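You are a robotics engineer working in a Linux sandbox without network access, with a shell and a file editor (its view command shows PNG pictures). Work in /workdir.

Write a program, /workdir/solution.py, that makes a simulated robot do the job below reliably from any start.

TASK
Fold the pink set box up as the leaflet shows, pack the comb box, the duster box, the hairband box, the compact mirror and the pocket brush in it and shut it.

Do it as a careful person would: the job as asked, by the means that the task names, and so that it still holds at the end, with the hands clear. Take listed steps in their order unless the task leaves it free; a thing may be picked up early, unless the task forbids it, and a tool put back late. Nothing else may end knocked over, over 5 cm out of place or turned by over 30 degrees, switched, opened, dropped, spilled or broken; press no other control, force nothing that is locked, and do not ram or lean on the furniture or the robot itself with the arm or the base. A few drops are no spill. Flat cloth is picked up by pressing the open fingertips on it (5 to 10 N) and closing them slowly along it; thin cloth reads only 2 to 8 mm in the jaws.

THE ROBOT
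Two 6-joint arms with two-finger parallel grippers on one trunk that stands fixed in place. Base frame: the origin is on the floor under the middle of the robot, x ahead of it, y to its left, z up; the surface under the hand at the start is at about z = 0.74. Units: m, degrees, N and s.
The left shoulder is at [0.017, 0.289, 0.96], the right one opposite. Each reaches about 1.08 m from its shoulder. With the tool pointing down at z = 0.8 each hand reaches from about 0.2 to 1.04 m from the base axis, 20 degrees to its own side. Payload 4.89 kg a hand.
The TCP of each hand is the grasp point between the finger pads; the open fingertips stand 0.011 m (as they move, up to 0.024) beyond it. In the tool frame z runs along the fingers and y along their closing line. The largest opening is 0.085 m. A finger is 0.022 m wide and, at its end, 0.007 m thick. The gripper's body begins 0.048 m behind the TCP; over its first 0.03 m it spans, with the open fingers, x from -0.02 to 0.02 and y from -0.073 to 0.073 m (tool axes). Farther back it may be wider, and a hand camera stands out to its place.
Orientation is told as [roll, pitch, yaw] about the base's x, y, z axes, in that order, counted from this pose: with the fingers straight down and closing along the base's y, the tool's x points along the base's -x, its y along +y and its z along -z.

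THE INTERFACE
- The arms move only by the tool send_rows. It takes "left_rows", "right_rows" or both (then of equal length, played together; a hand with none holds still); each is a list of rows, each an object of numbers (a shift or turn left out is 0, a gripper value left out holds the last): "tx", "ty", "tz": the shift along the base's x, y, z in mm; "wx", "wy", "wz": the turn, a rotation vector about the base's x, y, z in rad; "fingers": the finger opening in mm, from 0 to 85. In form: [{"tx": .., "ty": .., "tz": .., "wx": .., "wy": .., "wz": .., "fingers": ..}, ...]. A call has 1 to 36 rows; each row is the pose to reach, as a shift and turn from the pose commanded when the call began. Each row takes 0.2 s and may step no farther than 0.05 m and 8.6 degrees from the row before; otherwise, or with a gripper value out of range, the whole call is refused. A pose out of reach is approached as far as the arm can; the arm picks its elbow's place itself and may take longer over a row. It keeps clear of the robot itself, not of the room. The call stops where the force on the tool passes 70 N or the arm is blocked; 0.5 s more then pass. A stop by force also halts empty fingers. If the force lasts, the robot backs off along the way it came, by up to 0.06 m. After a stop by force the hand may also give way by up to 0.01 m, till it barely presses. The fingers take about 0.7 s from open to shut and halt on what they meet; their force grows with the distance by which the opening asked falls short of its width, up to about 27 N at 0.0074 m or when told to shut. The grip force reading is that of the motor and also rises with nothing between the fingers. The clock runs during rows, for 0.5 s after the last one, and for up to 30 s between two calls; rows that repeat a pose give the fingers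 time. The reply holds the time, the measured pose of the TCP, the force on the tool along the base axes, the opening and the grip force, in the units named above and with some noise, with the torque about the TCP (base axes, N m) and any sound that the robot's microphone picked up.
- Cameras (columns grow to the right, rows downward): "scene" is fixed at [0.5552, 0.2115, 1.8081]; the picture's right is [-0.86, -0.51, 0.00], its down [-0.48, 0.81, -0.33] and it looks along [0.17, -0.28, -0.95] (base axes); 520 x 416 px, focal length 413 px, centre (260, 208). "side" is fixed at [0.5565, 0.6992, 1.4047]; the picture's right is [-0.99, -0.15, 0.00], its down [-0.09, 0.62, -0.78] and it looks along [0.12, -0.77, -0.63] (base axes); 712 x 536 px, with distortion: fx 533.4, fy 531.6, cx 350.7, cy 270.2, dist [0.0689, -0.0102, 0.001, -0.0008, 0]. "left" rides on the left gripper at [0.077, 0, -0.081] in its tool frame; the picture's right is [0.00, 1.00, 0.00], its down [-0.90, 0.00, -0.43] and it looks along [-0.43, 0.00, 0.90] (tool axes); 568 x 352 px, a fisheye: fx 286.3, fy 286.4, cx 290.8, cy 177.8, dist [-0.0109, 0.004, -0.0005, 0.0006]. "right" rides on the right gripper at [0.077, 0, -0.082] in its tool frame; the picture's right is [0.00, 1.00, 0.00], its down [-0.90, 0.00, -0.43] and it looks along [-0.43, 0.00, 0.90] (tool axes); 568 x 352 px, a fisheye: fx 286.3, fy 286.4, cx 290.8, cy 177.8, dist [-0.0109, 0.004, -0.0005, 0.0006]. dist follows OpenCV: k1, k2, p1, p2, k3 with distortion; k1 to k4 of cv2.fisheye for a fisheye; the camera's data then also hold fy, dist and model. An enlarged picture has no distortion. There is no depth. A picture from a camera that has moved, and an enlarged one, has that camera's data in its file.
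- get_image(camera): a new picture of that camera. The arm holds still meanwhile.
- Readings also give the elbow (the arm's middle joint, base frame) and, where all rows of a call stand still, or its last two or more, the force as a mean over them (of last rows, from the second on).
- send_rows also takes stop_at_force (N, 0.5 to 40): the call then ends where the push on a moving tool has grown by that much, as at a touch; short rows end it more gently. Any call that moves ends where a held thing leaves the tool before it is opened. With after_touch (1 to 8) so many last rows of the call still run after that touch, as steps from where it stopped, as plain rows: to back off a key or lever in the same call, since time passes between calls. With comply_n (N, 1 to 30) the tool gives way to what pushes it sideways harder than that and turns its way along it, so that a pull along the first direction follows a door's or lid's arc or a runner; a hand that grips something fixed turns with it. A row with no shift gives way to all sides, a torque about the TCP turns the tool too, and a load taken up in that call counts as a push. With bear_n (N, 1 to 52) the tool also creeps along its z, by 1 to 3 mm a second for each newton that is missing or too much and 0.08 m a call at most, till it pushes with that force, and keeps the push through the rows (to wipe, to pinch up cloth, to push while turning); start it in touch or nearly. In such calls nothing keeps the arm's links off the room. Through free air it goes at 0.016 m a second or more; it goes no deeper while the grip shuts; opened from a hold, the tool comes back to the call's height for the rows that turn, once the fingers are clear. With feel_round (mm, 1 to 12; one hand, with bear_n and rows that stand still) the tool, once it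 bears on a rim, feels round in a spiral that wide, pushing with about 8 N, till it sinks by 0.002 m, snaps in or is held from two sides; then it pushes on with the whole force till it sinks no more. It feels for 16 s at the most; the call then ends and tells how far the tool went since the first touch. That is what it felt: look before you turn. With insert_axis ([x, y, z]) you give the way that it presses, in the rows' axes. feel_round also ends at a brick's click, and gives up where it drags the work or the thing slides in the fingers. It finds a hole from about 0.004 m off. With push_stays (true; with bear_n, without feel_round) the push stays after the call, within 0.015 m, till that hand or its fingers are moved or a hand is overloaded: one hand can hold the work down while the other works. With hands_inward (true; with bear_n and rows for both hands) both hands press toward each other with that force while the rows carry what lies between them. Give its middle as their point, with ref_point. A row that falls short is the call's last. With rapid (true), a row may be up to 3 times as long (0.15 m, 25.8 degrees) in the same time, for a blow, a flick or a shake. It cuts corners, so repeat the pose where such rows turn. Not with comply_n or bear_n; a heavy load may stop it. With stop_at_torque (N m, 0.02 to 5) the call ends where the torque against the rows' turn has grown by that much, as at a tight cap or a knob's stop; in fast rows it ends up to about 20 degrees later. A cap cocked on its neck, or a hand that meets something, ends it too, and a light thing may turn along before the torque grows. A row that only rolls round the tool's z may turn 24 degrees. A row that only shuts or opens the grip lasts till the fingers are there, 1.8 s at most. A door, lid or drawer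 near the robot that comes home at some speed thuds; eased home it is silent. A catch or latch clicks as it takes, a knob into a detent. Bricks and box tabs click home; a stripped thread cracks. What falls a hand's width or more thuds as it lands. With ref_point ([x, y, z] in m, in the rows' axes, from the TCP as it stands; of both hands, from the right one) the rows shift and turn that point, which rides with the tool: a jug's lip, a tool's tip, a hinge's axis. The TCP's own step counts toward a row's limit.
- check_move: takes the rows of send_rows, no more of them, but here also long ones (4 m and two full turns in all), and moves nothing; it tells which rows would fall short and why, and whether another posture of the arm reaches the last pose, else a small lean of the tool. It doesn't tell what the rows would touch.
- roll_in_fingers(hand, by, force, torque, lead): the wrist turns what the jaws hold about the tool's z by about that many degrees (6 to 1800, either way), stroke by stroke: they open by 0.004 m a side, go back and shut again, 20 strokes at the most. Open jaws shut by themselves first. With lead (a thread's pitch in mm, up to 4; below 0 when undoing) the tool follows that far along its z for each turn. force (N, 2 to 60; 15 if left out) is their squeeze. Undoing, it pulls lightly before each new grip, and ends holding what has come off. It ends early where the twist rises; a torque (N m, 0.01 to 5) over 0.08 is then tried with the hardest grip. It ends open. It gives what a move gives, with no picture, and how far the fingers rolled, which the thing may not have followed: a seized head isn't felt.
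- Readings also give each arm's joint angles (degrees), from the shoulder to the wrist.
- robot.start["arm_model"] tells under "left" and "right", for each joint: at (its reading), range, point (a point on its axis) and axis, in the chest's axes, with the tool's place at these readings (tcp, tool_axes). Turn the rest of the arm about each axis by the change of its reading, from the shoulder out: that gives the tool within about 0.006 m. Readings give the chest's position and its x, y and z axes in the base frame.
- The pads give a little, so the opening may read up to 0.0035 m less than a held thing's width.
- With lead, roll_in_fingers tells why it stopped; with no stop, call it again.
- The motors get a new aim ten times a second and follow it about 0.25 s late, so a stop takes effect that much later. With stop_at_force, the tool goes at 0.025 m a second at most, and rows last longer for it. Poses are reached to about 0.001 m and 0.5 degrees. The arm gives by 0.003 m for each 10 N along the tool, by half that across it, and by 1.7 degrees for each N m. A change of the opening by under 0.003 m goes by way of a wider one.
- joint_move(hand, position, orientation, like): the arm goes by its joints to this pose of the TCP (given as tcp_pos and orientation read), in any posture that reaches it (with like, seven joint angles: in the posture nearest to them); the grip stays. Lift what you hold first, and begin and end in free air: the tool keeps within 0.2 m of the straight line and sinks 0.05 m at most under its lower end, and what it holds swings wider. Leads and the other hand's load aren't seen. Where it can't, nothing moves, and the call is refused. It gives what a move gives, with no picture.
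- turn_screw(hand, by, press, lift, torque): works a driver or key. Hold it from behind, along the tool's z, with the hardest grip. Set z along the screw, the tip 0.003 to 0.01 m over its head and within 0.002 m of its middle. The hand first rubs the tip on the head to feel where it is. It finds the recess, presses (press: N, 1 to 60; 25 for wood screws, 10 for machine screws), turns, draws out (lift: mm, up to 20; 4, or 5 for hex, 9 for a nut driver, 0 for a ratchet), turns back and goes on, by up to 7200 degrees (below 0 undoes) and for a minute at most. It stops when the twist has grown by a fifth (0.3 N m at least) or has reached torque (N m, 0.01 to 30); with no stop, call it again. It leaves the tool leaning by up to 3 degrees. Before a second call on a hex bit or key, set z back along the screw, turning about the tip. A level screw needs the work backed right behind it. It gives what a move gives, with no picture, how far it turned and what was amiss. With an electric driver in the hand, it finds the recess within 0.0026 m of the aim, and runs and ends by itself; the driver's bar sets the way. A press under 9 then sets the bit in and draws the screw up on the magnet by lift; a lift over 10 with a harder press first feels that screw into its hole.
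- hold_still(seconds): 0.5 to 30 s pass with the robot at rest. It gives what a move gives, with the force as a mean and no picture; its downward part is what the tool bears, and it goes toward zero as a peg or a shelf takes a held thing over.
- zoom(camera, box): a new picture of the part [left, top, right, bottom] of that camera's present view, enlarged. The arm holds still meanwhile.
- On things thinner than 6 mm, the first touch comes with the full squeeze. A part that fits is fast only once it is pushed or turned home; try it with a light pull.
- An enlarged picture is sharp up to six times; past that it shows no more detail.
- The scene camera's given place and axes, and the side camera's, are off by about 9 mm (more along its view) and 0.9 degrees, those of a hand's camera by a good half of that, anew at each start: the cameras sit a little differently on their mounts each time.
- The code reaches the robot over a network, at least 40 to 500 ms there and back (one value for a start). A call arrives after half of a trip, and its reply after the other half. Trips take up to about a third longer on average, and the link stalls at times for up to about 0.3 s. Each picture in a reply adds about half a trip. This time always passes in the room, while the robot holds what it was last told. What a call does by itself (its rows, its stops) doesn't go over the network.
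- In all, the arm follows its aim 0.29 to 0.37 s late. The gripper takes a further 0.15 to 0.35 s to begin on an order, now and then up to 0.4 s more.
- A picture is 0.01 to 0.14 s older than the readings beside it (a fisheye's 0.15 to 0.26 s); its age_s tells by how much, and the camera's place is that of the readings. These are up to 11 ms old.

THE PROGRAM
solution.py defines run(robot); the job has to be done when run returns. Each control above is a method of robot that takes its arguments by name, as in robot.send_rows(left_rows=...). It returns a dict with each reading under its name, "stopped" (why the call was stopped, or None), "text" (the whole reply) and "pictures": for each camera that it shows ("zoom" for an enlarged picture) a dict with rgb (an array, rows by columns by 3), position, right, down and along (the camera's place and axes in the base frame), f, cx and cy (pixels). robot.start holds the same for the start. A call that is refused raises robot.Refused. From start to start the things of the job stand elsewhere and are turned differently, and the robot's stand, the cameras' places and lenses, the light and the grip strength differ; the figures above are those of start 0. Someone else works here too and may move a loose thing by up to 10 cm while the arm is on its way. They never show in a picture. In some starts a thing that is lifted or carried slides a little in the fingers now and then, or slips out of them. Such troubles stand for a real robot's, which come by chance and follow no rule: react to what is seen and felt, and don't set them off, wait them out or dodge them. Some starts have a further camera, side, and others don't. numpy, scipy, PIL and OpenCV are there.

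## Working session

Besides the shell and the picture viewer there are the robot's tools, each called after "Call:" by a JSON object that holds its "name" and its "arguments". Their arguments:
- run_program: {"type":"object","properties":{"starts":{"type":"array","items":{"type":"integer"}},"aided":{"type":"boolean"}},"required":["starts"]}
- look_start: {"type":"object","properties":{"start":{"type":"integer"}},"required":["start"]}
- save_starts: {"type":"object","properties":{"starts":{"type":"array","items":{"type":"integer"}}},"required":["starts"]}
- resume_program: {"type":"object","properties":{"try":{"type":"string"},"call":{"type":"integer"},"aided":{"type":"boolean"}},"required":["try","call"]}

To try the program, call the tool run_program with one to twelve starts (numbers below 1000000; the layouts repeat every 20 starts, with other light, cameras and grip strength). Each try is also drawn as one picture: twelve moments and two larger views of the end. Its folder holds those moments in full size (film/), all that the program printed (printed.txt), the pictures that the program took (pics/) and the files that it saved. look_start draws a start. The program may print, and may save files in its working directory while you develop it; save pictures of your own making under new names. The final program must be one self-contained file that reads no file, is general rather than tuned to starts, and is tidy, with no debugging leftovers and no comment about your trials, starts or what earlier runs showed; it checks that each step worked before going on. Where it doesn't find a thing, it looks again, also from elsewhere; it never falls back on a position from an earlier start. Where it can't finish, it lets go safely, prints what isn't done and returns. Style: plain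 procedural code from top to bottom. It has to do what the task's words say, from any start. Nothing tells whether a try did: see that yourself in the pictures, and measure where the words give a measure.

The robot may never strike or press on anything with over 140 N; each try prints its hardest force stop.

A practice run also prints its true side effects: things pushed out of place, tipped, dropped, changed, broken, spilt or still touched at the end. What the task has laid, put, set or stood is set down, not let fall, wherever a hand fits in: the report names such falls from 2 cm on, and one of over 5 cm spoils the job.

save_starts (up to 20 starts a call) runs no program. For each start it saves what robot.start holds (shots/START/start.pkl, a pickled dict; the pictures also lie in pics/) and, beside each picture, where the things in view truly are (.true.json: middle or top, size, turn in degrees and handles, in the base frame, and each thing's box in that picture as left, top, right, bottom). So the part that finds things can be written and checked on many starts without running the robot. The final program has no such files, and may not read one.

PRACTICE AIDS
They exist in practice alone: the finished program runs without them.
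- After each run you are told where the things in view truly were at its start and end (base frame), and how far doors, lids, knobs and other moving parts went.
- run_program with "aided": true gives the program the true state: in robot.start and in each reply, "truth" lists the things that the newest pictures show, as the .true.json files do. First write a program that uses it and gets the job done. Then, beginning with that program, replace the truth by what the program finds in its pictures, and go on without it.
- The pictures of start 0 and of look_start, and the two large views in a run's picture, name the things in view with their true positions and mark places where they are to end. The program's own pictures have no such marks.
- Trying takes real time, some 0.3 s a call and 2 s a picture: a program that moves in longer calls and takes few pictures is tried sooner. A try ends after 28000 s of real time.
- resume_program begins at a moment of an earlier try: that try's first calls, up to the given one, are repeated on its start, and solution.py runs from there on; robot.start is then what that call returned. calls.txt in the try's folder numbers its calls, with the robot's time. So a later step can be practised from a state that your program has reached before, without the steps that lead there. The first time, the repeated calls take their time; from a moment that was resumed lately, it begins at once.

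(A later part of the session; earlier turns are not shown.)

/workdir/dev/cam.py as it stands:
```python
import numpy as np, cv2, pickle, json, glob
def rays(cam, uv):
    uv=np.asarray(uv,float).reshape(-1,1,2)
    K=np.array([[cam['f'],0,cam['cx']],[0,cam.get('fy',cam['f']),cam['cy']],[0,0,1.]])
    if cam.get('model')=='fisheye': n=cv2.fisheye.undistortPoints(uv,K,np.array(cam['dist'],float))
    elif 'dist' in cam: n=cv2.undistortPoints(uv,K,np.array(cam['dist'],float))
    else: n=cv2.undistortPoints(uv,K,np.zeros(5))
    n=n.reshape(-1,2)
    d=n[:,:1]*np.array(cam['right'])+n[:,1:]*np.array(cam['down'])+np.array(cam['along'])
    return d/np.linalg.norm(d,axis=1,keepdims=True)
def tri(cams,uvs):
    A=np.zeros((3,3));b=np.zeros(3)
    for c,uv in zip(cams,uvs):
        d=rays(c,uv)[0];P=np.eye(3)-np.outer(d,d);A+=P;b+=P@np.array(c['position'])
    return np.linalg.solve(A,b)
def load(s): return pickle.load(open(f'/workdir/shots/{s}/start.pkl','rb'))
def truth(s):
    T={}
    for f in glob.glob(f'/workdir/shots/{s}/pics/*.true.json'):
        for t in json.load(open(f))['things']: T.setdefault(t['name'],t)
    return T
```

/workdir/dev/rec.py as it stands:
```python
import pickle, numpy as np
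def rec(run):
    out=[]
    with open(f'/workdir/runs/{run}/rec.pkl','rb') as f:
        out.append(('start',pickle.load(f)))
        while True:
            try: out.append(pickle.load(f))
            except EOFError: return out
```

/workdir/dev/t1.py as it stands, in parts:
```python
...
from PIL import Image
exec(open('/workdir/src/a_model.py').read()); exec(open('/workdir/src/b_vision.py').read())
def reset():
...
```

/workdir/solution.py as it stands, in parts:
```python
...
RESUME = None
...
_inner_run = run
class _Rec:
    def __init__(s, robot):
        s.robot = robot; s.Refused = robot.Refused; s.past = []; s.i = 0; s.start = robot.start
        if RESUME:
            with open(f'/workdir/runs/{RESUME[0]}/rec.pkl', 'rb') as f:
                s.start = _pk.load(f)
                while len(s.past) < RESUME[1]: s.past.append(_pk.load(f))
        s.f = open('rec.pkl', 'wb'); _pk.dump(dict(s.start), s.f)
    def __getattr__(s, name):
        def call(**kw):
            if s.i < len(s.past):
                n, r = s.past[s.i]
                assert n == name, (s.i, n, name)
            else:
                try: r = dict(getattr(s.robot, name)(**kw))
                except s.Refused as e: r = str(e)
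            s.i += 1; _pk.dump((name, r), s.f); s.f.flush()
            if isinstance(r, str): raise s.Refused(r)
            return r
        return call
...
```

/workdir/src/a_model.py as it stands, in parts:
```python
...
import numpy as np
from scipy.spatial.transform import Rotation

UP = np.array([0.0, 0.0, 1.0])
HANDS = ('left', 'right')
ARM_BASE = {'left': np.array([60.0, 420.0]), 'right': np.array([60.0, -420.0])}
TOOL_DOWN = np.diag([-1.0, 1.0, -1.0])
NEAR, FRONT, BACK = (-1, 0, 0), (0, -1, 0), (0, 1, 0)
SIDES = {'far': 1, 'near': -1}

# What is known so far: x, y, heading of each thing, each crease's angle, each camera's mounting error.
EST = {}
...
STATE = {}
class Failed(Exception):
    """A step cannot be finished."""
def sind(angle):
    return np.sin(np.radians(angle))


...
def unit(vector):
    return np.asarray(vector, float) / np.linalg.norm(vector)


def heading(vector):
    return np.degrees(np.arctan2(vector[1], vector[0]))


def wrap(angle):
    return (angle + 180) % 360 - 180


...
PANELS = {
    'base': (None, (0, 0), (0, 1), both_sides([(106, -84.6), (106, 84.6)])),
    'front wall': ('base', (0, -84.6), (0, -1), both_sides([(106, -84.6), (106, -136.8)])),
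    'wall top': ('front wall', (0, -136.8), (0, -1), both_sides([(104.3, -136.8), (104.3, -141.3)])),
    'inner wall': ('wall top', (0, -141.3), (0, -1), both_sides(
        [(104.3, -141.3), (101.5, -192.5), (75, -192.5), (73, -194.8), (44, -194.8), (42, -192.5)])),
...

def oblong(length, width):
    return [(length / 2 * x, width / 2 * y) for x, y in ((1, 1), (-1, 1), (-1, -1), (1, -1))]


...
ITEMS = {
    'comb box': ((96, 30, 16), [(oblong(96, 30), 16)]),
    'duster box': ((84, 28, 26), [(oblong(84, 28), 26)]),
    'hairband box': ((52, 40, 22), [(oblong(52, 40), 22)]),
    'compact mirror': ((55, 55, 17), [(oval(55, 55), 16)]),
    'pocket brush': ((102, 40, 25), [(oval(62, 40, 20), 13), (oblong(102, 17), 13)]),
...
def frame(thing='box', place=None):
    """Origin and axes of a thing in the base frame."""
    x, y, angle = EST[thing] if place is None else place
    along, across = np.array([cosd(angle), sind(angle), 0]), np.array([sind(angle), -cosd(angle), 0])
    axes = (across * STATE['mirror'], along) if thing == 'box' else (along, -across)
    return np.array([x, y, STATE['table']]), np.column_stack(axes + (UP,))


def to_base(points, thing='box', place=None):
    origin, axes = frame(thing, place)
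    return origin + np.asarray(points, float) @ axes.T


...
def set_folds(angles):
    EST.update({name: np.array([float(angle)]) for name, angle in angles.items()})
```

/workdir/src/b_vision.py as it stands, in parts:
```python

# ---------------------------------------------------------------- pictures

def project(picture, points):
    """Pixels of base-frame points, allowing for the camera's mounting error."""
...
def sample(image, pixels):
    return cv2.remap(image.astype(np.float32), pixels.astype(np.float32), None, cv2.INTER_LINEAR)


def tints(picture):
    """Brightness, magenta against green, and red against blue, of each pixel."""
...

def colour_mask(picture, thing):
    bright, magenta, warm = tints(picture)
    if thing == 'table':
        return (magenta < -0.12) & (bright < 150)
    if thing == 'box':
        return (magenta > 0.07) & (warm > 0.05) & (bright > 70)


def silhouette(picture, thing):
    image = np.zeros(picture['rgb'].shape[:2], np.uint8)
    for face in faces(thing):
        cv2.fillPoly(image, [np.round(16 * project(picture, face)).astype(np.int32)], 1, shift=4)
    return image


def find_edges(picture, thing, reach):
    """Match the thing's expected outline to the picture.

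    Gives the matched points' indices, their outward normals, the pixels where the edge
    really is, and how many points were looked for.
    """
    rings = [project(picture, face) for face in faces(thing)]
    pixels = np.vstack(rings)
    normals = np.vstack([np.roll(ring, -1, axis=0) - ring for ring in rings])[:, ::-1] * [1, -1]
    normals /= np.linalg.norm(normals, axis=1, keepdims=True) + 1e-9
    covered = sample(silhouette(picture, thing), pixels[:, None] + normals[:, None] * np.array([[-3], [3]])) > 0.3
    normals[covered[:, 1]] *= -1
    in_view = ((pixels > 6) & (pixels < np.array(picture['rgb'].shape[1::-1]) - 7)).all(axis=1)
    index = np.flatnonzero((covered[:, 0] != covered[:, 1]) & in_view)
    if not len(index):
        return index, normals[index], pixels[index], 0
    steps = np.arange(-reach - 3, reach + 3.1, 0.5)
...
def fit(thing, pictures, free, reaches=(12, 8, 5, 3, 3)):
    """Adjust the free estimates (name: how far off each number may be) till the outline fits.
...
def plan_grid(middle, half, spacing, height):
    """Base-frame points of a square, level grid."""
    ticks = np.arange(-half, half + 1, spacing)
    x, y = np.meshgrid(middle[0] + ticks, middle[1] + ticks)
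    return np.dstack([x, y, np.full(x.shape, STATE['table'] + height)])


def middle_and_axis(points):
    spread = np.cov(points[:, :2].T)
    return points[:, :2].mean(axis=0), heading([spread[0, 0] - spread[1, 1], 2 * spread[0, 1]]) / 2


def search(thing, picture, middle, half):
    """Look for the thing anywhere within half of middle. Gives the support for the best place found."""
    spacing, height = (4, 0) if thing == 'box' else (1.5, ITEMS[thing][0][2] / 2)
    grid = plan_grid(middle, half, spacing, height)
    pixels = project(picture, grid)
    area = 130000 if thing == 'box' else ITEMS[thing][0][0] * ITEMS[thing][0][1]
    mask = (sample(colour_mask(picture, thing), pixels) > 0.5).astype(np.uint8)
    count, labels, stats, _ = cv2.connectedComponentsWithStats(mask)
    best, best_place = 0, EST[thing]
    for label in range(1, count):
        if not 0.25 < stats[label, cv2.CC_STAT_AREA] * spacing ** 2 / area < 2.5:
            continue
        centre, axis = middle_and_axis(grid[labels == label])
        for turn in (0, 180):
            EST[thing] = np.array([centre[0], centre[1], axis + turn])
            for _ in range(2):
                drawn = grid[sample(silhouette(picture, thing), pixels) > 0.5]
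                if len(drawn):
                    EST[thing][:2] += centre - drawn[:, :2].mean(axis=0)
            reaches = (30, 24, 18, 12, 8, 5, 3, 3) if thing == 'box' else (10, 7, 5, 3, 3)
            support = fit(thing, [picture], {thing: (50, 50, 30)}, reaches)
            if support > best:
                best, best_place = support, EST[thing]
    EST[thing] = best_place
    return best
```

View /workdir/dev/a.png

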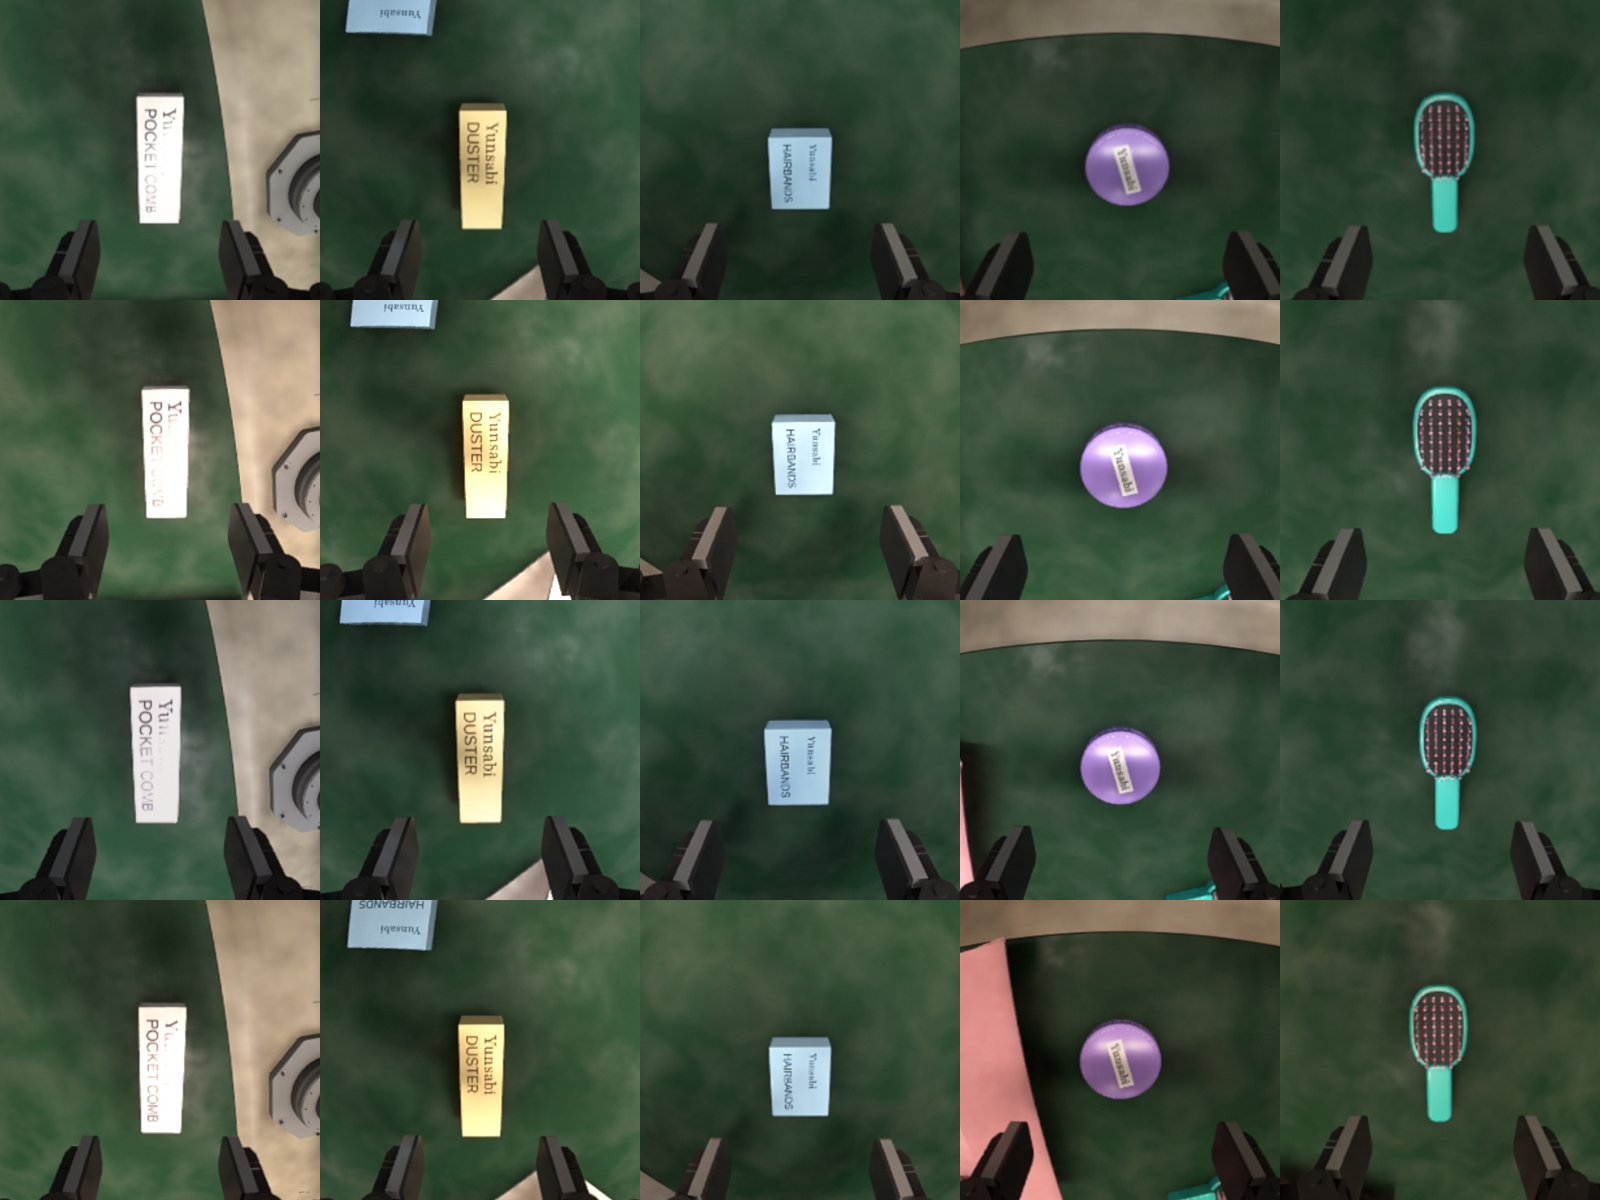

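```bash
cd /workdir; python3 - <<'E'
s=open('src/b_vision.py').read()
old=s[s.index("def colour_mask"):s.index("def silhouette")]
new='''def colour_mask(picture, thing):
    """The pixels whose colour the thing may have. Glare turns any item white."""
    if thing in picture:
        return picture[thing]
    bright, magenta, warm = tints(picture)
    neutral = STATE['neutral'][picture['camera']]
    green = (magenta < -0.12) & (bright < 150)
    light = bright > min(170, 1.7 * np.median(bright[green])) if green.any() else bright > 120
    not_blue, not_yellow = warm > min(neutral, 0) - 0.15, warm < max(neutral, 0) + 0.13
    white = light & (np.abs(magenta) < 0.06) & not_blue & not_yellow
    mask = {
        'table': green & (warm > neutral - 0.5),
        'box': (magenta > 0.07) & (warm > neutral + 0.08) & (bright > 70),
        'leaflet': light & (np.abs(magenta) < 0.08),
        'comb box': white,
        'duster box': light & (magenta < 0.04) & not_blue & ((magenta > -0.18) | (warm > neutral + 0.2)),
        'hairband box': white | light & (np.abs(magenta + 0.04) < 0.09) & (warm < neutral - 0.1),
        'compact mirror': (bright > 70) & (magenta > 0.09) & (warm < neutral),
        'pocket brush': (bright > 60) & (magenta < -0.15) & (warm < neutral - 0.45),
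    }[thing].astype(np.uint8)
    if thing in ITEMS:
        mask = cv2.morphologyEx(mask, cv2.MORPH_CLOSE, np.ones((3, 3)))
        outlines = cv2.findContours(mask, cv2.RETR_LIST, cv2.CHAIN_APPROX_SIMPLE)[0]
        for outline in outlines:
            if cv2.contourArea(outline) < 0.1 * mask.size:
                cv2.fillPoly(mask, [outline], 1)
    picture[thing] = mask > 0
    return picture[thing]


'''
open('src/b_vision.py','w').write(s.replace(old,new))
E
cat > src/c_motion.py <<'E'

# ---------------------------------------------------------------- moving the hands

def tip_length(opening):
    """How far the fingertips stand beyond the TCP."""
    return 24 - 13 * (opening / 85) ** 2.2


def measured(hand):
    reply = STATE['reply']
    turn = Rotation.from_euler('xyz', reply[hand + '_orientation'], degrees=True).as_matrix()
    return 1000 * np.array(reply[hand + '_tcp_pos']), turn @ TOOL_DOWN


def width(hand):
    return 1000 * STATE['reply'][hand + '_width']


def force(hand):
    return np.array(STATE['reply'].get(hand + '_mean force', STATE['reply'][hand + '_ft_force']))


def base_pose(point, along=-UP, camera=NEAR, opening=0, tips=None):
    """Pose (TCP, axes, opening) with the fingertips at point, as they stand at the opening tips."""
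    z = unit(along)
    x = unit(np.asarray(camera) - z * (z @ camera))
    return point - z * tip_length(opening if tips is None else tips), np.column_stack([x, np.cross(z, x), z]), opening


def pose(point, along=-UP, camera=NEAR, opening=0, tips=None, place=None):
    """The same, given in the box frame."""
    axes = frame('box', place)[1]
    return base_pose(to_base(point, 'box', place), axes @ along, axes @ camera, opening, tips)


def tip_height(target):
    return (target[0] + target[1][:, 2] * tip_length(target[2]))[2] - STATE['table']


def raised(target, height):
    return (target[0] + UP * max(0, height - tip_height(target)),) + target[1:]


def opened(hand, opening):
    return STATE[hand][:2] + (opening,)


def between(start, end, share):
    turn = Rotation.from_matrix(end[1] @ start[1].T).as_rotvec()
    return start[0] + (end[0] - start[0]) * share, Rotation.from_rotvec(turn * share).as_matrix() @ start[1], end[2]


def in_steps(start, way, step):
    poses = []
    for end in way:
        turn = np.degrees(Rotation.from_matrix(end[1] @ start[1].T).magnitude())
        count = max(1, int(np.ceil(max(np.linalg.norm(end[0] - start[0]) / step, turn / 8.4))))
        poses += [between(start, end, (i + 1) / count) for i in range(count)]
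        start = end
    return poses


def as_row(start, end):
    turn = Rotation.from_matrix(end[1] @ start[1].T).as_rotvec()
    return dict(zip(('tx', 'ty', 'tz', 'wx', 'wy', 'wz', 'fingers'), map(float, (*(end[0] - start[0]), *turn, end[2]))))


def move(ways, step=45, **options):
    """Take each hand through its list of poses, step mm a row. Gives the text of the replies."""
    paths = {hand: in_steps(STATE[hand], way, step) for hand, way in ways.items()}
    text = ''
    while any(paths.values()):
        count = min(36, max(map(len, paths.values())))
        rows = {hand: (path + (path[-1:] or [STATE[hand]]) * count)[:count] for hand, path in paths.items()}
        reply = STATE['reply'] = STATE['robot'].send_rows(
            **{hand + '_rows': [as_row(STATE[hand], end) for end in part] for hand, part in rows.items()}, **options)
        text += reply['text']
        STATE.update({hand: part[-1] for hand, part in rows.items()})
        if not reply['stopped'] and 'out of reach' not in reply['text']:
            paths = {hand: path[count:] for hand, path in paths.items()}
            continue
        wanted = {hand: STATE[hand] for hand in HANDS}
        STATE.update({hand: measured(hand) + (STATE[hand][2],) for hand in HANDS})
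        if 'held thing' in reply['text']:
            if STATE['carrying'] or text.count('held thing') > 3:
                raise Failed('it slipped out of the fingers')
            row = int(re.search(r'in row (\d+)', reply['text']).group(1)) - 1
            paths = {hand: in_steps(STATE[hand], paths.get(hand, [])[row:] or [wanted[hand]], 48) for hand in HANDS}
        elif reply['stopped'] and 'stop_at_force' in options:
            break
        else:
            raise Failed(reply['stopped'] or 'a pose was out of reach')
    return text


def feel_down(hand, target, limit=4):
    """Go slowly to the target. Gives whether something was touched on the way."""
    move({hand: [target]}, step=4, stop_at_force=limit)
    return bool(STATE['reply']['stopped'])


def wait(seconds):
    STATE['reply'] = STATE['robot'].hold_still(seconds=seconds)


def take(camera):
    return dict(STATE['robot'].get_image(camera=camera)['pictures'][camera], camera=camera)


def clearance(layer, points):
    """Distance of base-frame points from the table's edge or from the leaflet."""
    if layer not in STATE:
        return np.full(np.shape(points)[:-1], 1000.0)
    cells = (np.asarray(points)[..., :2] - MAP_MIDDLE + MAP_HALF) / MAP_CELL
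    return map_coordinates(STATE[layer], [cells[..., 1].ravel(), cells[..., 0].ravel()], order=1,
                           mode='nearest').reshape(cells.shape[:-1])


def wrist_turn(hand, point, camera):
    """The wrist cannot turn the camera through the side that faces away from the shoulder."""
    return wrap(heading(camera) - heading(ARM_BASE[hand] - point[:2]))


def travel(hand, target, height=80):
    """Up, across and down to the target: round the leaflet, and the way that the wrist can turn."""
    start, end = raised(STATE[hand], height), raised(target, height)
    point, axes, opening = between(start, end, 0.5)
    turns = [wrist_turn(hand, stop[0], stop[1][:, 0]) for stop in (start, end)]
    if abs(wrap(wrist_turn(hand, point, axes[:, 0]) - np.mean(turns))) > 120:
        axes = np.diag([-1.0, -1.0, 1.0]) @ axes
    needed = min(120, *clearance('leaflet', [start[0], end[0]])) - 3
    for _ in range(8):
        if clearance('leaflet', np.linspace([start[0], end[0]], point, 12)).min() >= needed:
            break
        point = point - [30, 0, 0]
    return [start, (point, axes, opening), end, target]


def park(*hands):
    """Take the hands up and aside, out of each other's way and out of the scene camera's."""
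    ways = {}
    for hand in hands:
        STATE['holds'].pop(hand, None)
        aside = np.array([370, 640 * np.sign(ARM_BASE[hand][1]), STATE['table'] + 260])
        if np.linalg.norm(STATE[hand][0] - aside) > 40:
            ways[hand] = travel(hand, base_pose(aside), 120)
    if ways:
        move(ways)

E
cat > src/d_survey.py <<'E'

# ---------------------------------------------------------------- finding things

def locate(thing, picture):
    """Find the thing in the picture, near where it was last seen or farther off. Gives the support."""
    before = EST[thing]
    if thing == 'box':
        free = {name: (4,) for name in PANELS if 45 < EST[name][0] < 135 and name in LOOSE_PANELS}
        support = fit(thing, [picture], {thing: (8, 8, 2), **free})
    else:
        support = fit(thing, [picture], {thing: (8, 8, 10)}, (10, 7, 5, 3, 3))
    if support < 0.5:
        EST[thing] = before
        support = search(thing, picture, before, 520 if thing == 'box' else 180)
    return support


def look_for(thing, scene):
    """Find a thing anywhere: in the scene picture, else with the hands' cameras. Gives that picture."""
    if search(thing, scene, (700, 0), 720) > 0.5:
        return scene
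    for x, y in ((560, 280), (560, -280), (720, 470), (720, -470), (500, 60)):
        hand = 'left' if y > 0 else 'right'
        view = base_pose(np.array([x, y, STATE['table'] + 300]), opening=85)
        move({hand: travel(hand, view, 300) + [view] * 2})
        picture = take(hand)
        park(hand)
        if search(thing, picture, (700, 0), 720) > 0.5:
            return picture
    raise Failed(f'the {thing} is nowhere to be seen')


def find_items(scene):
    for name in ('pocket brush', 'compact mirror', 'hairband box', 'duster box', 'comb box'):
        if name not in STATE['packed']:
            look_for(name, scene)
            STATE['found'].add(name)


def filled_hull(mask):
    image = np.zeros(mask.shape, np.uint8)
    if mask.any():
        cv2.fillConvexPoly(image, cv2.convexHull(cv2.findNonZero(mask.astype(np.uint8))), 1)
    return image > 0


def map_table(scene):
    """Make the maps of the distance to the table's edge and to the leaflet."""
    pixels = project(scene, plan_grid(MAP_MIDDLE, MAP_HALF, MAP_CELL, 0))
    green = binary_opening(sample(colour_mask(scene, 'table'), pixels) > 0.5, iterations=2)
    labels = label(green)[0]
    table = filled_hull(green & (np.bincount(labels.ravel())[labels] * MAP_CELL ** 2 > 20000))
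    table = binary_dilation(table, iterations=2) & ~binary_dilation(~table, iterations=0) if False else table
    STATE['edge'] = MAP_CELL * (distance_transform_edt(table) - distance_transform_edt(~table))
    pale = binary_closing(sample(colour_mask(scene, 'leaflet'), pixels) > 0.5, iterations=2)
    pale &= (STATE['edge'] > 15) & (sample(silhouette(scene, 'box'), pixels) < 0.1)
    labels = label(binary_opening(binary_fill_holes(pale), iterations=2))[0]
    if labels.any():
        sheet = labels == np.bincount(labels.ravel())[1:].argmax() + 1
        sheet = filled_hull(sheet | np.roll(sheet, 150 // MAP_CELL, axis=1))
        STATE['leaflet'] = MAP_CELL * distance_transform_edt(~sheet)


def note_white(picture):
    """The card's pink tells how warm this camera shows plain white."""
    _, magenta, warm = tints(picture)
    card = (cv2.erode(silhouette(picture, 'box'), np.ones((9, 9))) > 0) & (magenta > 0.07)
    if card.any():
        STATE['neutral'][picture['camera']] = np.median(warm[card]) - 0.23


def measure_table():
    heights = []
    for hand, y, camera in ((STATE['front'], -60, FRONT), (STATE['back'], 70, BACK)):
        move({hand: travel(hand, pose((0, y, 25), camera=camera))})
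        if feel_down(hand, pose((0, y, -25), camera=camera)):
            heights.append(measured(hand)[0][2] - tip_length(0) - 1.7)
        move({hand: travel(hand, pose((0, 3 * y, 170), camera=camera))})
    if not heights:
        raise Failed('the fingers do not meet the card')
    STATE['touched'] = heights


def calibrate(scene):
    """See the flat blank from several sides: that gives its place and the cameras' mounting errors."""
    front, back = STATE['front'], STATE['back']
    pictures = []
    for x, y_front, y_back, across, lengthwise in ((-20, -110, 290, -1, -1), (-50, -60, 230, -1, 0), (0, -90, 240, 0, 1)):
        views = {front: pose((x, y_front, 170), camera=(across, -lengthwise, 0), opening=85),
                 back: pose((x, y_back, 170), camera=(across, lengthwise, 0), opening=85)}
        move({hand: travel(hand, view) + [view] * 2 for hand, view in views.items()})
        pictures += [take(front), take(back)]
    mount = (4, 4, 6, 0.4, 0.4, 0.4)
    support = fit('box', pictures, {'box': (25, 25, 2), 'left': mount, 'right': mount}, (30, 24, 18, 12, 8, 5, 3, 3))
    if support < 0.6:
        EST.update({hand: np.zeros(6) for hand in HANDS})
        raise Failed('the views of the blank do not agree')
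    for picture in pictures[-2:]:
        note_white(picture)
    fit('box', [scene], {'scene': (9, 9, 15, 1, 1, 1)}, (20, 16, 12, 8, 5, 3, 3))


def survey():
    park(*HANDS)
    scene = take('scene')
    note_white(look_for('box', scene))
    STATE['mirror'] = np.sign(sind(EST['box'][2]))
    STATE['back'], STATE['front'] = HANDS if STATE['mirror'] > 0 else HANDS[::-1]
    measure_table()
    calibrate(scene)
    park(*HANDS)
    scene = take('scene')
    map_table(scene)
    find_items(scene)

E
cat > src/x_survey.py <<'E'

def run(robot):
    start(robot)
    survey()
    for name in ITEMS:
        hand = 'left' if EST[name][1] > 0 else 'right'
        p = to_base((0, 0, 0), name)
        if np.linalg.norm(p[:2] - ARM_BASE[hand]) > 880: continue
        c = frame(name)[1][:, 0]
        if abs(wrist_turn(hand, p, c)) > 90: c = -c
        o = min(85, ITEMS[name][0][1] + 30)
        for z in (100, ITEMS[name][0][2] + 14):
            v = base_pose(to_base((0, 0, z), name), camera=c, opening=o)
            move({hand: (travel(hand, v) if z == 100 else [v]) + [v] * 2})
            locate(name, take(hand))
        if name == 'hairband box': park(hand)
E
cat > src/y_start.py <<'E'

def start(robot):
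    STATE.clear()
    STATE.update(robot=robot, reply=robot.start, table=740.0, mirror=1, carrying=None, holds={}, found=set(), packed=[],
                 neutral={camera: 0.07 for camera in HANDS + ('scene',)})
    STATE.update({hand: measured(hand) + (min(85, width(hand)),) for hand in HANDS})
    EST.update({camera: np.zeros(6) for camera in STATE['neutral']})
    EST.update({thing: np.zeros(3) for thing in ('box', *ITEMS)})
    set_folds({name: 0 for name in PANELS})

E
python3 - <<'E'
s=open('/workdir/src/a_model.py').read()
s=s.replace("from scipy.spatial.transform import Rotation","from scipy.ndimage import (binary_closing, binary_fill_holes, binary_opening, distance_transform_edt, label,\n                           map_coordinates)\nfrom scipy.spatial.transform import Rotation")
s=s.replace("SIDES = {'far': 1, 'near': -1}\n","SIDES = {'far': 1, 'near': -1}\nMAP_MIDDLE, MAP_HALF, MAP_CELL = np.array([700.0, 0.0]), 800, 5\n")
s=s.replace("\n\ndef oblong","LOOSE_PANELS = ('far wall', 'near wall', 'far wing', 'near wing', 'flap')\n\n\ndef oblong",1)
open('/workdir/src/a_model.py','w').write(s)
s=open('/workdir/src/d_survey.py').read()
s=s.replace("    table = binary_dilation(table, iterations=2) & ~binary_dilation(~table, iterations=0) if False else table\n","")
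open('/workdir/src/d_survey.py','w').write(s)
s=open('/workdir/src/b_vision.py').read()
s=s.replace("    if thing in picture:\n        return picture[thing]\n    bright, magenta, warm = tints(picture)\n    neutral = STATE['neutral'][picture['camera']]\n","    neutral = STATE['neutral'][picture['camera']]\n    if (thing, neutral) in picture:\n        return picture[thing, neutral]\n    bright, magenta, warm = tints(picture)\n")
s=s.replace("    picture[thing] = mask > 0\n    return picture[thing]","    picture[thing, neutral] = mask > 0\n    return mask > 0")
s=s.replace("    for label in range(1, count):\n        if not 0.25 < stats[label, cv2.CC_STAT_AREA]","    for blob in range(1, count):\n        if not 0.25 < stats[blob, cv2.CC_STAT_AREA]").replace("grid[labels == label]","grid[labels == blob]")
s=s.replace("        centre, axis = middle_and_axis(grid[labels == blob])\n","""        centre, axis = middle_and_axis(grid[labels == blob])
        if thing != 'box' and not may_lie_at(thing, centre):
            continue
""")
s=s.replace("def search(thing",'''def may_lie_at(name, point):
    """An item lies on the table, not on the leaflet's face and not where another one is."""
    others = [np.linalg.norm(EST[other][:2] - point) for other in STATE['found'] - {name}]
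    return clearance('edge', point) > 0 and clearance('leaflet', point) > 0 and min(others, default=99) > 20


def search(thing''')
open('/workdir/src/b_vision.py','w').write(s)
E
cat > dev/wrap2.py <<'E'

# ---- dev wrapper: records replies, logs against the truth; replays the first calls of an earlier try when resuming
import pickle as _pk, time as _time, traceback as _tb
_LOG = open('log.txt', 'w'); _T = {}; _N = [0]; _t0 = _time.time(); _fresh = [set()]
def _log(*a): _LOG.write(' '.join(map(str, a)) + '\n'); _LOG.flush()
_print = print
def print(*a): _log('PRINT', *a); _print(*a)
def _true_box(T):
    P = {'right side': (106.1, 0), 'left side': (-106.1, 0), 'front wall': (0, -84.6), 'back wall': (0, 84.6)}
    P2 = {'lid': (0, 136.7), 'lid flap': (0, 298.6), 'left lid wing': (-102.5, 218.1), 'right lid wing': (102.5, 218.1), 'wall top': (0, -136.8), 'inner wall': (0, -141.3)}
    T = {n[13:]: t for n, t in T.items() if n.startswith('pink set box')}
    if '' not in T: return None
    A = [(0, 0)]; B = [T['']['centre'][:2]]
    for n, t in T.items():
        if n in P: A.append(P[n]); B.append(t['pivot'][:2])
        elif n in P2 and t['pivot'][2] < 0.7425: A.append(P2[n]); B.append(t['pivot'][:2])
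    A = np.array(A, float); B = np.array(B) * 1000; a0 = np.radians(T['']['yaw']); a = A - A.mean(0); b = B - B.mean(0); w = 3600.
    yaw = np.arctan2((a[:, 0] * b[:, 1] - a[:, 1] * b[:, 0]).sum() + w * np.sin(a0), (a * b).sum() + w * np.cos(a0))
    R = np.array([[np.cos(yaw), -np.sin(yaw)], [np.sin(yaw), np.cos(yaw)]]); c = B.mean(0) - R @ A.mean(0)
    return np.array([c[0], c[1], wrap(np.degrees(yaw) + 90)])
def _short(n):
    n = n[13:]; m = STATE.get('mirror', 1)
    n = n.replace('right', 'far' if m > 0 else 'near').replace('left', 'near' if m > 0 else 'far'); w = n.split()
    return {'inner wall': 'iw', 'wall top': 'wt', 'front wall': 'fw', 'back wall': 'bw', 'lid': 'lid', 'lid flap': 'flap'}.get(n) or (w[0][0].upper() + ('s' if 'side' in n else 'w' if 'wing' in n else w[1][0] + 'e'))
_ang = {}
def _truth(r):
    if 'truth' not in r or not r['truth']: return ''
    T = {t['name']: t for t in r['truth']}; _T.clear(); _T.update(T); ch = []
    for n, t in T.items():
        if 'now' in t:
            k = _short(n)
            if abs(t['now'] - _ang.get(k, 0)) > 1.4: _ang[k] = t['now']; ch.append(f"{k}={t['now']:.0f}")
    return ' '.join(ch)
def _err(thing):
    if thing == 'box':
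        t = _true_box(_T)
        if t is None: return ''
        e = EST['box'] - t; w = frame()[1].T @ [e[0], e[1], 0]
        return f"err=({w[0]:.1f},{w[1]:.1f},{wrap(e[2]):.2f})"
    if thing not in _T: return ''
    t = _T[thing]; w = frame(thing)[1].T @ (np.append(EST[thing][:2], 0) - 1000 * np.append(t['centre'][:2], 0))
    return f"err=({w[0]:.1f},{w[1]:.1f},{wrap(2 * (EST[thing][2] - t['yaw'])) / 2 * (thing != 'compact mirror'):.1f})" + (f" TILT={t['tilt']}" if t['tilt'] > 3 else '')
class _Rec:
    def __init__(s, robot):
        s.robot = robot; s.Refused = robot.Refused; s.past = []; s.i = 0; s.start = robot.start
        if RESUME:
            with open(f'/workdir/runs/{RESUME[0]}/rec.pkl', 'rb') as f:
                s.start = _pk.load(f)
                while len(s.past) < RESUME[1]: s.past.append(_pk.load(f))
        s.f = open('rec.pkl', 'wb'); _pk.dump(dict(s.start), s.f); _truth(s.start)
    def __getattr__(s, name):
        def call(**kw):
            if s.i < len(s.past):
                n, r = s.past[s.i]
                assert n == name, (s.i, n, name)
            else:
                try: r = dict(getattr(s.robot, name)(**kw))
                except s.Refused as e: r = str(e)
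            s.i += 1; _N[0] = s.i
            if name in ('get_image', 'zoom') and not isinstance(r, str):
                r['_est'] = {k: v.copy() for k, v in EST.items()}
                r['_state'] = {k: STATE[k] for k in ('mirror', 'neutral', 'table', 'carrying')}
            _pk.dump((name, r), s.f); s.f.flush()
            if isinstance(r, str): _log(f'[{s.i}] REFUSED', r); raise s.Refused(r)
            who = [f.name for f in _tb.extract_stack()[:-1] if f.name not in ('move', 'take', 'wait', 'inner', '<listcomp>', 'feel_down')][-1]
            if name in ('get_image', 'zoom'): _log(f"[{s.i}] {who} pic {kw['camera']}", _truth(r))
            else:
                extra = [l[:150] for l in r['text'].split('\n') if not l.startswith(('time_s', 'left_', 'right_', 'chest', 'truth'))]
                fs = ''
                for h in HANDS:
                    f = frame()[1].T @ np.array(r.get(h + '_mean force', r[h + '_ft_force'])); tag = 'F' if h == STATE.get('front') else 'B'
                    if abs(f).max() > 2.5: fs += f" {tag}({f[0]:.0f},{f[1]:.0f},{f[2]:.0f})"
                    if h + '_rows' in kw and r[h + '_width'] > 0.001 and r[h + '_gripper_force'] > 5: fs += f" w={r[h + '_width'] * 1000:.1f}"
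                _log(f"[{s.i}] {who} t={r['time_s']}{fs}", *extra, _truth(r))
            return r
        return call
def _hook(name, after):
    if name not in globals(): return
    f = globals()[name]
    def inner(*a, **k):
        out = f(*a, **k); after(out, *a); return out
    globals()[name] = inner
def _folds(): return ' '.join(f"{n}={EST[n][0]:.0f}" for n in LOOSE_PANELS if EST[n][0])
_hook('locate', lambda out, thing, *a: _log(f"   > {thing} sup={float(out or 0):.2f} {EST[thing].round(0)} {_err(thing)}", _folds() if thing == 'box' else ''))
_hook('search', lambda out, thing, *a: _log(f"   > search {thing} sup={out:.2f} {EST[thing].round(0)} {_err(thing)}"))
_hook('calibrate', lambda out, *a: _log(f"   > calibrated {_err('box')}", *(EST[c].round(1) for c in ('left', 'right', 'scene')), {k: round(float(v), 2) for k, v in STATE['neutral'].items()}))
_hook('measure_table', lambda out, *a: _log("   > table", STATE['table'], np.round(STATE.get('touched', 0), 1)))
_hook('mismatch', lambda out, *a: _log("   > mismatch", np.round(out)))
_hook('choose_place', lambda out, *a: _log("   > place", EST['box'].round(0), '->', np.round(out)))
_hook('lid_gap', lambda out, *a: _log("   > lid gap", np.round(out, 1)))
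_inner_run = run
def run(robot):
    try: _inner_run(_Rec(robot))
    except Exception: _log(_tb.format_exc()); _print('CRASH')
    _log('END real', round(_time.time() - _t0))
E
cat > dev/mk2.sh <<'E'
#!/bin/bash
# mk2.sh main [try call]
cd /workdir
if [ -n "$2" ]; then R="('$2', $3)"; else R=None; fi
(cat src/[a-w]_*.py src/y_start.py src/$1.py; echo "RESUME = $R"; cat dev/wrap2.py) > solution.py; python3 -m py_compile solution.py; python3 -m pyflakes solution.py 2>/dev/null
E
chmod +x dev/mk2.sh; dev/mk2.sh x_survey
cat > dev/off.py <<'E'
import sys, time, glob; sys.path.insert(0,'/workdir/dev')
from cam import load, truth
from rec import rec
from PIL import Image
for f in sorted(glob.glob('/workdir/src/[a-w]_*.py'))+['/workdir/src/y_start.py']: exec(open(f).read())
_w=open('/workdir/dev/wrap2.py').read(); exec(_w[_w.index('def _true_box'):_w.index('class _Rec')]); _T={}
class R:
    def __init__(s,st): s.start=st
def scene(s):
    st=load(s); start(R(st)); T=truth(s); _T.clear(); _T.update(T); pic=dict(st['pictures']['scene'],camera='scene')
    tb=_true_box(T); STATE['mirror']=np.sign(sind(tb[2])); EST['box']=tb
    STATE['back'], STATE['front'] = HANDS if STATE['mirror'] > 0 else HANDS[::-1]
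    fit('box',[pic],{'scene':(9,9,15,1,1,1)},(20,16,12,8,5,3,3)); note_white(pic)
    return pic,T
def at(Rr,i):
    """restore the state at picture call i"""
    start(R(Rr[0][1])); r=Rr[i][1]; EST.update({k:v.copy() for k,v in r['_est'].items()}); STATE.update(r['_state'])
    STATE['back'], STATE['front'] = HANDS if STATE['mirror'] > 0 else HANDS[::-1]
    _T.clear(); _T.update({t['name']:t for t in r.get('truth',[])})
    c=list(r['pictures'])[0]; return dict(r['pictures'][c],camera=c)
def overlay(pic,things):
    im=pic['rgb'].copy()
    for t in things:
        cs=cv2.findContours(silhouette(pic,t),cv2.RETR_LIST,cv2.CHAIN_APPROX_NONE)[0]; cv2.drawContours(im,cs,-1,(0,255,255),1)
    return im
def montage(ims,cols,w=None,name='a'):
    w=w or ims[0].shape[1]; ims=[cv2.resize(i,(w,int(i.shape[0]*w/i.shape[1])),interpolation=cv2.INTER_AREA) for i in ims]; h=max(i.shape[0] for i in ims)
    out=np.zeros((h*((len(ims)+cols-1)//cols),w*cols,3),np.uint8)
    for k,i in enumerate(ims): out[k//cols*h:k//cols*h+i.shape[0],k%cols*w:(k%cols+1)*w]=i
    Image.fromarray(out).save(f'/workdir/dev/{name}.png')
def tagged(im,text):
    im=np.ascontiguousarray(im); cv2.putText(im,str(text),(5,18),0,0.55,(255,255,0),2); return im
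E
cat > dev/t4.py <<'E'
exec(open('/workdir/dev/off.py').read())
ims=[]
for s in list(range(20))+list(range(200,220)):
    pic,T=scene(s); map_table(pic); out=f"{s} edge={400-clearance('edge',np.array([400,0.])):.0f} "
    for n in ('pocket brush', 'compact mirror', 'hairband box', 'duster box', 'comb box'):
        sup=search(n,pic,(700,0),720)
        if sup>0.5: STATE['found'].add(n)
        out+=f"{n[:4]} {sup:.2f} {_err(n)[4:]} "
    print(out)
    if s<20:
        g=plan_grid(MAP_MIDDLE,MAP_HALF,MAP_CELL,0); im=sample(overlay(pic,STATE['found']),project(pic,g)).astype(np.uint8)
        for m,c in ((STATE['edge']>0,(255,255,0)),(STATE['leaflet']==0,(255,0,0))): cv2.drawContours(im,cv2.findContours(m.astype(np.uint8),cv2.RETR_LIST,1)[0],-1,c,1)
        ims.append(tagged(np.rot90(im[::-1,70:-30],1),s))
montage(ims,5,390)
E
python3 dev/t4.py
```

```text
0 edge=500 pock 0.00 (-649.0,-297.0,66.0) comp 0.80 (0.5,0.6,-0.0) hair 0.99 (2.2,1.3,0.9) dust 0.84 (0.2,-1.7,-0.3) comb 0.93 (1.5,-1.1,-0.1) 
1 edge=345 pock 0.39 (18.9,9.9,-28.3) comp 0.84 (-1.1,1.6,-0.0) hair 0.97 (1.2,-3.4,0.4) dust 0.82 (-0.4,-0.5,-0.1) comb 0.92 (-1.2,-2.1,0.3) 
2 edge=395 pock 0.00 (-747.0,-332.0,41.0) comp 0.72 (-2.6,-0.9,-0.0) hair 0.51 (-9.0,9.3,32.4) dust 0.90 (1.9,-0.7,1.3) comb 0.99 (0.3,-1.7,0.6) 
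3 edge=395 pock 0.56 (2.3,6.9,-11.5) comp 0.00 (-568.0,-442.0,0.0) hair 0.93 (0.4,-0.3,-1.5) dust 0.82 (-1.0,-0.7,0.3) comb 0.78 (-0.5,-0.1,0.8) 
4 edge=395 pock 0.00 (-637.0,-248.0,-12.0) comp 0.86 (0.1,-1.0,-0.0) hair 0.63 (141.7,-13.9,-39.2) dust 0.79 (0.2,-2.1,-0.3) comb 0.62 (-716.8,177.6,-46.8) 
5 edge=500 pock 0.47 (1.7,-13.0,21.0) comp 0.76 (0.6,0.0,-0.0) hair 0.93 (-0.2,0.1,1.0) dust 0.84 (13.0,313.3,-87.8) comb 0.26 (172.5,90.7,9.4) 
6 edge=450 pock 0.00 (-775.0,-342.0,-2.0) comp 0.83 (0.9,1.0,0.0) hair 0.66 (35.9,-162.4,49.3) dust 0.91 (0.1,-4.7,-0.4) comb 0.91 (0.5,-3.5,0.2) 
7 edge=395 pock 0.00 (-735.0,-258.0,-56.0) comp 0.79 (0.1,1.6,-0.0) hair 0.93 (1.0,-4.3,-1.2) dust 0.66 (295.8,-51.6,51.5) comb 0.50 (794.4,234.7,-58.5) 
8 edge=395 pock 0.34 (20.1,10.0,-25.7) comp 0.72 (0.9,-0.1,-0.0) hair 0.96 (-0.6,-2.3,-2.0) dust 0.88 (-0.8,-1.2,0.8) comb 0.52 (2.6,-3.2,3.7) 
9 edge=550 pock 0.66 (2.6,-10.5,16.6) comp 0.83 (0.3,0.1,0.0) hair 0.81 (-1.1,-0.9,-0.6) dust 0.78 (0.7,-1.3,1.2) comb 0.76 (-0.6,-0.0,0.1) 
10 edge=500 pock 0.62 (5.2,11.5,-17.5) comp 0.41 (-2.5,1.3,0.0) hair 0.93 (2.6,0.5,3.3) dust 0.93 (-173.9,1133.0,85.9) comb 0.58 (-57.0,-28.0,-65.6) 
11 edge=450 pock 0.56 (1.0,9.8,-17.3) comp 0.71 (-0.2,-0.7,0.0) hair 0.94 (1.0,2.3,0.9) dust 0.84 (0.2,1.6,-0.9) comb 0.42 (918.9,-297.0,-70.6) 
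12 edge=550 pock 0.50 (1.8,-11.2,16.1) comp 0.77 (-0.5,0.6,0.0) hair 0.85 (1.9,-2.7,0.2) dust 0.69 (0.4,0.5,0.4) comb 0.86 (0.7,0.1,0.5) 
13 edge=535 pock 0.76 (7.6,12.4,-18.9) comp 0.61 (-2.6,-2.9,-0.0) hair 0.62 (23.7,-189.5,-62.7) dust 0.80 (1.1,0.2,3.5) comb 0.45 (-269.5,737.6,40.0) 
14 edge=552 pock 0.72 (1.4,-11.6,18.3) comp 0.74 (-1.2,-1.9,-0.0) hair 0.83 (0.3,2.7,1.5) dust 0.78 (2.9,-0.7,1.1) comb 0.86 (-1.4,0.0,2.7) 
15 edge=395 pock 0.56 (-1.1,9.2,-12.5) comp 0.84 (0.9,-1.6,-0.0) hair 0.93 (0.6,-0.6,0.9) dust 0.91 (0.5,-1.4,0.1) comb 0.68 (-0.1,0.9,0.9) 
16 edge=395 pock 0.55 (-2.9,-3.7,-5.6) comp 0.67 (-1.8,-1.4,-0.0) hair 0.82 (251.3,-154.1,-51.0) dust 0.76 (1.1,0.1,0.2) comb 0.73 (15.1,-127.1,73.7) 
17 edge=505 pock 0.72 (4.8,-11.5,20.2) comp 0.77 (-0.0,-0.5,-0.0) hair 0.87 (-1.2,0.2,4.9) dust 0.82 (-0.0,0.8,1.3) comb 0.96 (-0.6,1.1,0.5) 
18 edge=450 pock 0.00 (-706.0,-383.0,67.0) comp 0.82 (0.1,0.2,-0.0) hair 0.98 (0.1,-2.6,1.0) dust 0.75 (0.4,-0.4,0.2) comb 0.96 (0.3,0.5,-0.1) 
19 edge=395 pock 0.00 (-834.0,-357.0,51.0) comp 0.59 (0.3,3.1,0.0) hair 0.62 (-16.5,209.3,85.3) dust 0.73 (-109.6,360.0,20.5) comb 0.49 (195.9,-153.2,-51.1) 
200 edge=500 pock 0.59 (3.1,10.1,-18.3) comp 0.55 (0.8,-3.5,-0.0) hair 0.38 (683.4,90.5,-25.0) dust 0.61 (-1.8,3.1,-0.5) comb 0.19 (807.3,-270.6,-23.8) 
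201 edge=345 pock 0.00 (-712.0,-349.0,75.0) comp 0.68 (-2.5,-0.4,-0.0) hair 0.96 (-1.1,-2.3,0.8) dust 0.89 (-0.3,0.8,1.9) comb 0.98 (-1.4,-0.2,0.2) 
202 edge=395 pock 0.45 (2.9,4.2,-0.7) comp 0.83 (0.7,0.6,0.0) hair 0.52 (0.7,-4.9,-7.5) dust 0.88 (2.0,-1.9,1.1) comb 0.98 (-0.0,-3.2,0.5) 
203 edge=395 pock 0.00 (-760.0,-465.0,30.0) comp 0.85 (1.9,-0.9,-0.0) hair 0.48 (-44.2,21.6,43.4) dust 0.77 (289.5,-74.4,-40.4) comb 0.56 (-118.5,-16.2,-3.0) 
204 edge=395 pock 0.00 (-637.0,-248.0,-12.0) comp 0.79 (0.6,-0.6,-0.0) hair 0.69 (2.6,-3.1,0.6) dust 0.79 (-0.0,-2.0,-0.2) comb 0.85 (0.0,-0.8,0.5) 
205 edge=530 pock 0.00 (-628.0,-245.0,45.0) comp 0.65 (1.5,0.4,-0.0) hair 0.99 (1.0,-0.1,-1.6) dust 0.84 (0.6,-1.7,1.4) comb 0.95 (-0.4,-0.5,-0.3) 
206 edge=470 pock 0.56 (7.4,-14.8,22.0) comp 0.67 (0.3,-0.0,0.0) hair 0.63 (336.4,56.4,28.4) dust 0.83 (0.3,0.1,-0.5) comb 0.59 (-387.7,912.7,16.5) 
207 edge=405 pock 0.42 (17.8,-12.8,30.8) comp 0.81 (-0.0,0.7,-0.0) hair 0.98 (0.8,-1.3,2.0) dust 0.74 (2.8,2.7,-2.9) comb 1.00 (-0.2,-0.8,-0.5) 
208 edge=506 pock 0.00 (-742.0,-269.0,-43.0) comp 0.00 (-534.0,-268.0,-0.0) hair 0.96 (-2.9,-1.8,0.9) dust 0.78 (215.0,-143.1,-26.2) comb 0.51 (-298.9,-100.8,-36.7) 
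209 edge=550 pock 0.00 (-763.0,-447.0,56.0) comp 0.59 (-1.7,3.3,-0.0) hair 0.98 (-3.6,-0.1,0.2) dust 0.90 (-0.1,-2.4,0.3) comb 0.85 (-1.4,-1.3,-0.2) 
210 edge=500 pock 0.58 (3.7,11.2,-18.2) comp 0.53 (0.9,-5.9,0.0) hair 0.90 (3.3,1.5,1.8) dust 0.77 (-77.6,-96.3,-7.5) comb 0.43 (-127.0,32.4,-73.6) 
211 edge=450 pock 0.57 (-1.5,-1.2,-8.1) comp 0.72 (0.6,-0.4,0.0) hair 0.98 (0.4,1.0,1.6) dust 0.98 (0.7,1.1,0.2) comb 0.66 (-8.4,-0.9,2.9) 
212 edge=550 pock 0.59 (2.4,-10.7,16.8) comp 0.72 (1.3,3.1,0.0) hair 0.87 (1.2,-2.1,1.0) dust 0.76 (0.2,-0.8,0.0) comb 0.87 (1.1,-2.2,1.2) 
213 edge=476 pock 0.54 (3.1,10.0,-14.1) comp 0.00 (-550.0,-295.0,0.0) hair 0.91 (1.6,-1.4,0.2) dust 0.76 (1.3,-1.0,0.2) comb 0.95 (0.5,0.0,0.5) 
214 edge=500 pock 0.00 (-728.0,-320.0,76.0) comp 0.74 (0.4,-0.7,-0.0) hair 0.75 (38.2,842.8,67.4) dust 0.66 (1.2,-1.1,0.1) comb 0.32 (49.9,1.8,-2.9) 
215 edge=395 pock 0.55 (-1.0,-2.8,-8.2) comp 0.00 (-576.0,-384.0,0.0) hair 0.91 (0.0,-1.7,1.3) dust 0.90 (110.5,-11.7,85.5) comb 0.53 (-919.0,-69.2,-6.1) 
216 edge=395 pock 0.00 (-697.0,-249.0,88.0) comp 0.50 (3.0,1.5,0.0) hair 0.51 (17.9,164.8,50.4) dust 0.63 (1.0,1.7,6.2) comb 0.59 (-25.1,-77.0,-64.2) 
217 edge=500 pock 0.00 (-734.0,-234.0,14.0) comp 0.81 (1.6,-1.4,-0.0) hair 0.97 (2.2,1.1,1.8) dust 0.84 (2.0,-0.6,0.4) comb 0.93 (-1.5,1.2,-0.1) 
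218 edge=450 pock 0.00 (-706.0,-383.0,67.0) comp 0.54 (1.3,-0.9,-0.0) hair 0.66 (113.7,-206.9,12.6) dust 0.90 (1.5,-0.5,0.1) comb 0.91 (1.3,1.6,-0.2) 
219 edge=395 pock 0.65 (1.3,-7.9,14.7) comp 0.00 (-614.0,-354.0,-0.0) hair 0.84 (1.2,-0.8,1.5) dust 0.78 (-112.9,360.1,20.2) comb 0.47 (-705.1,426.6,29.9) 
```

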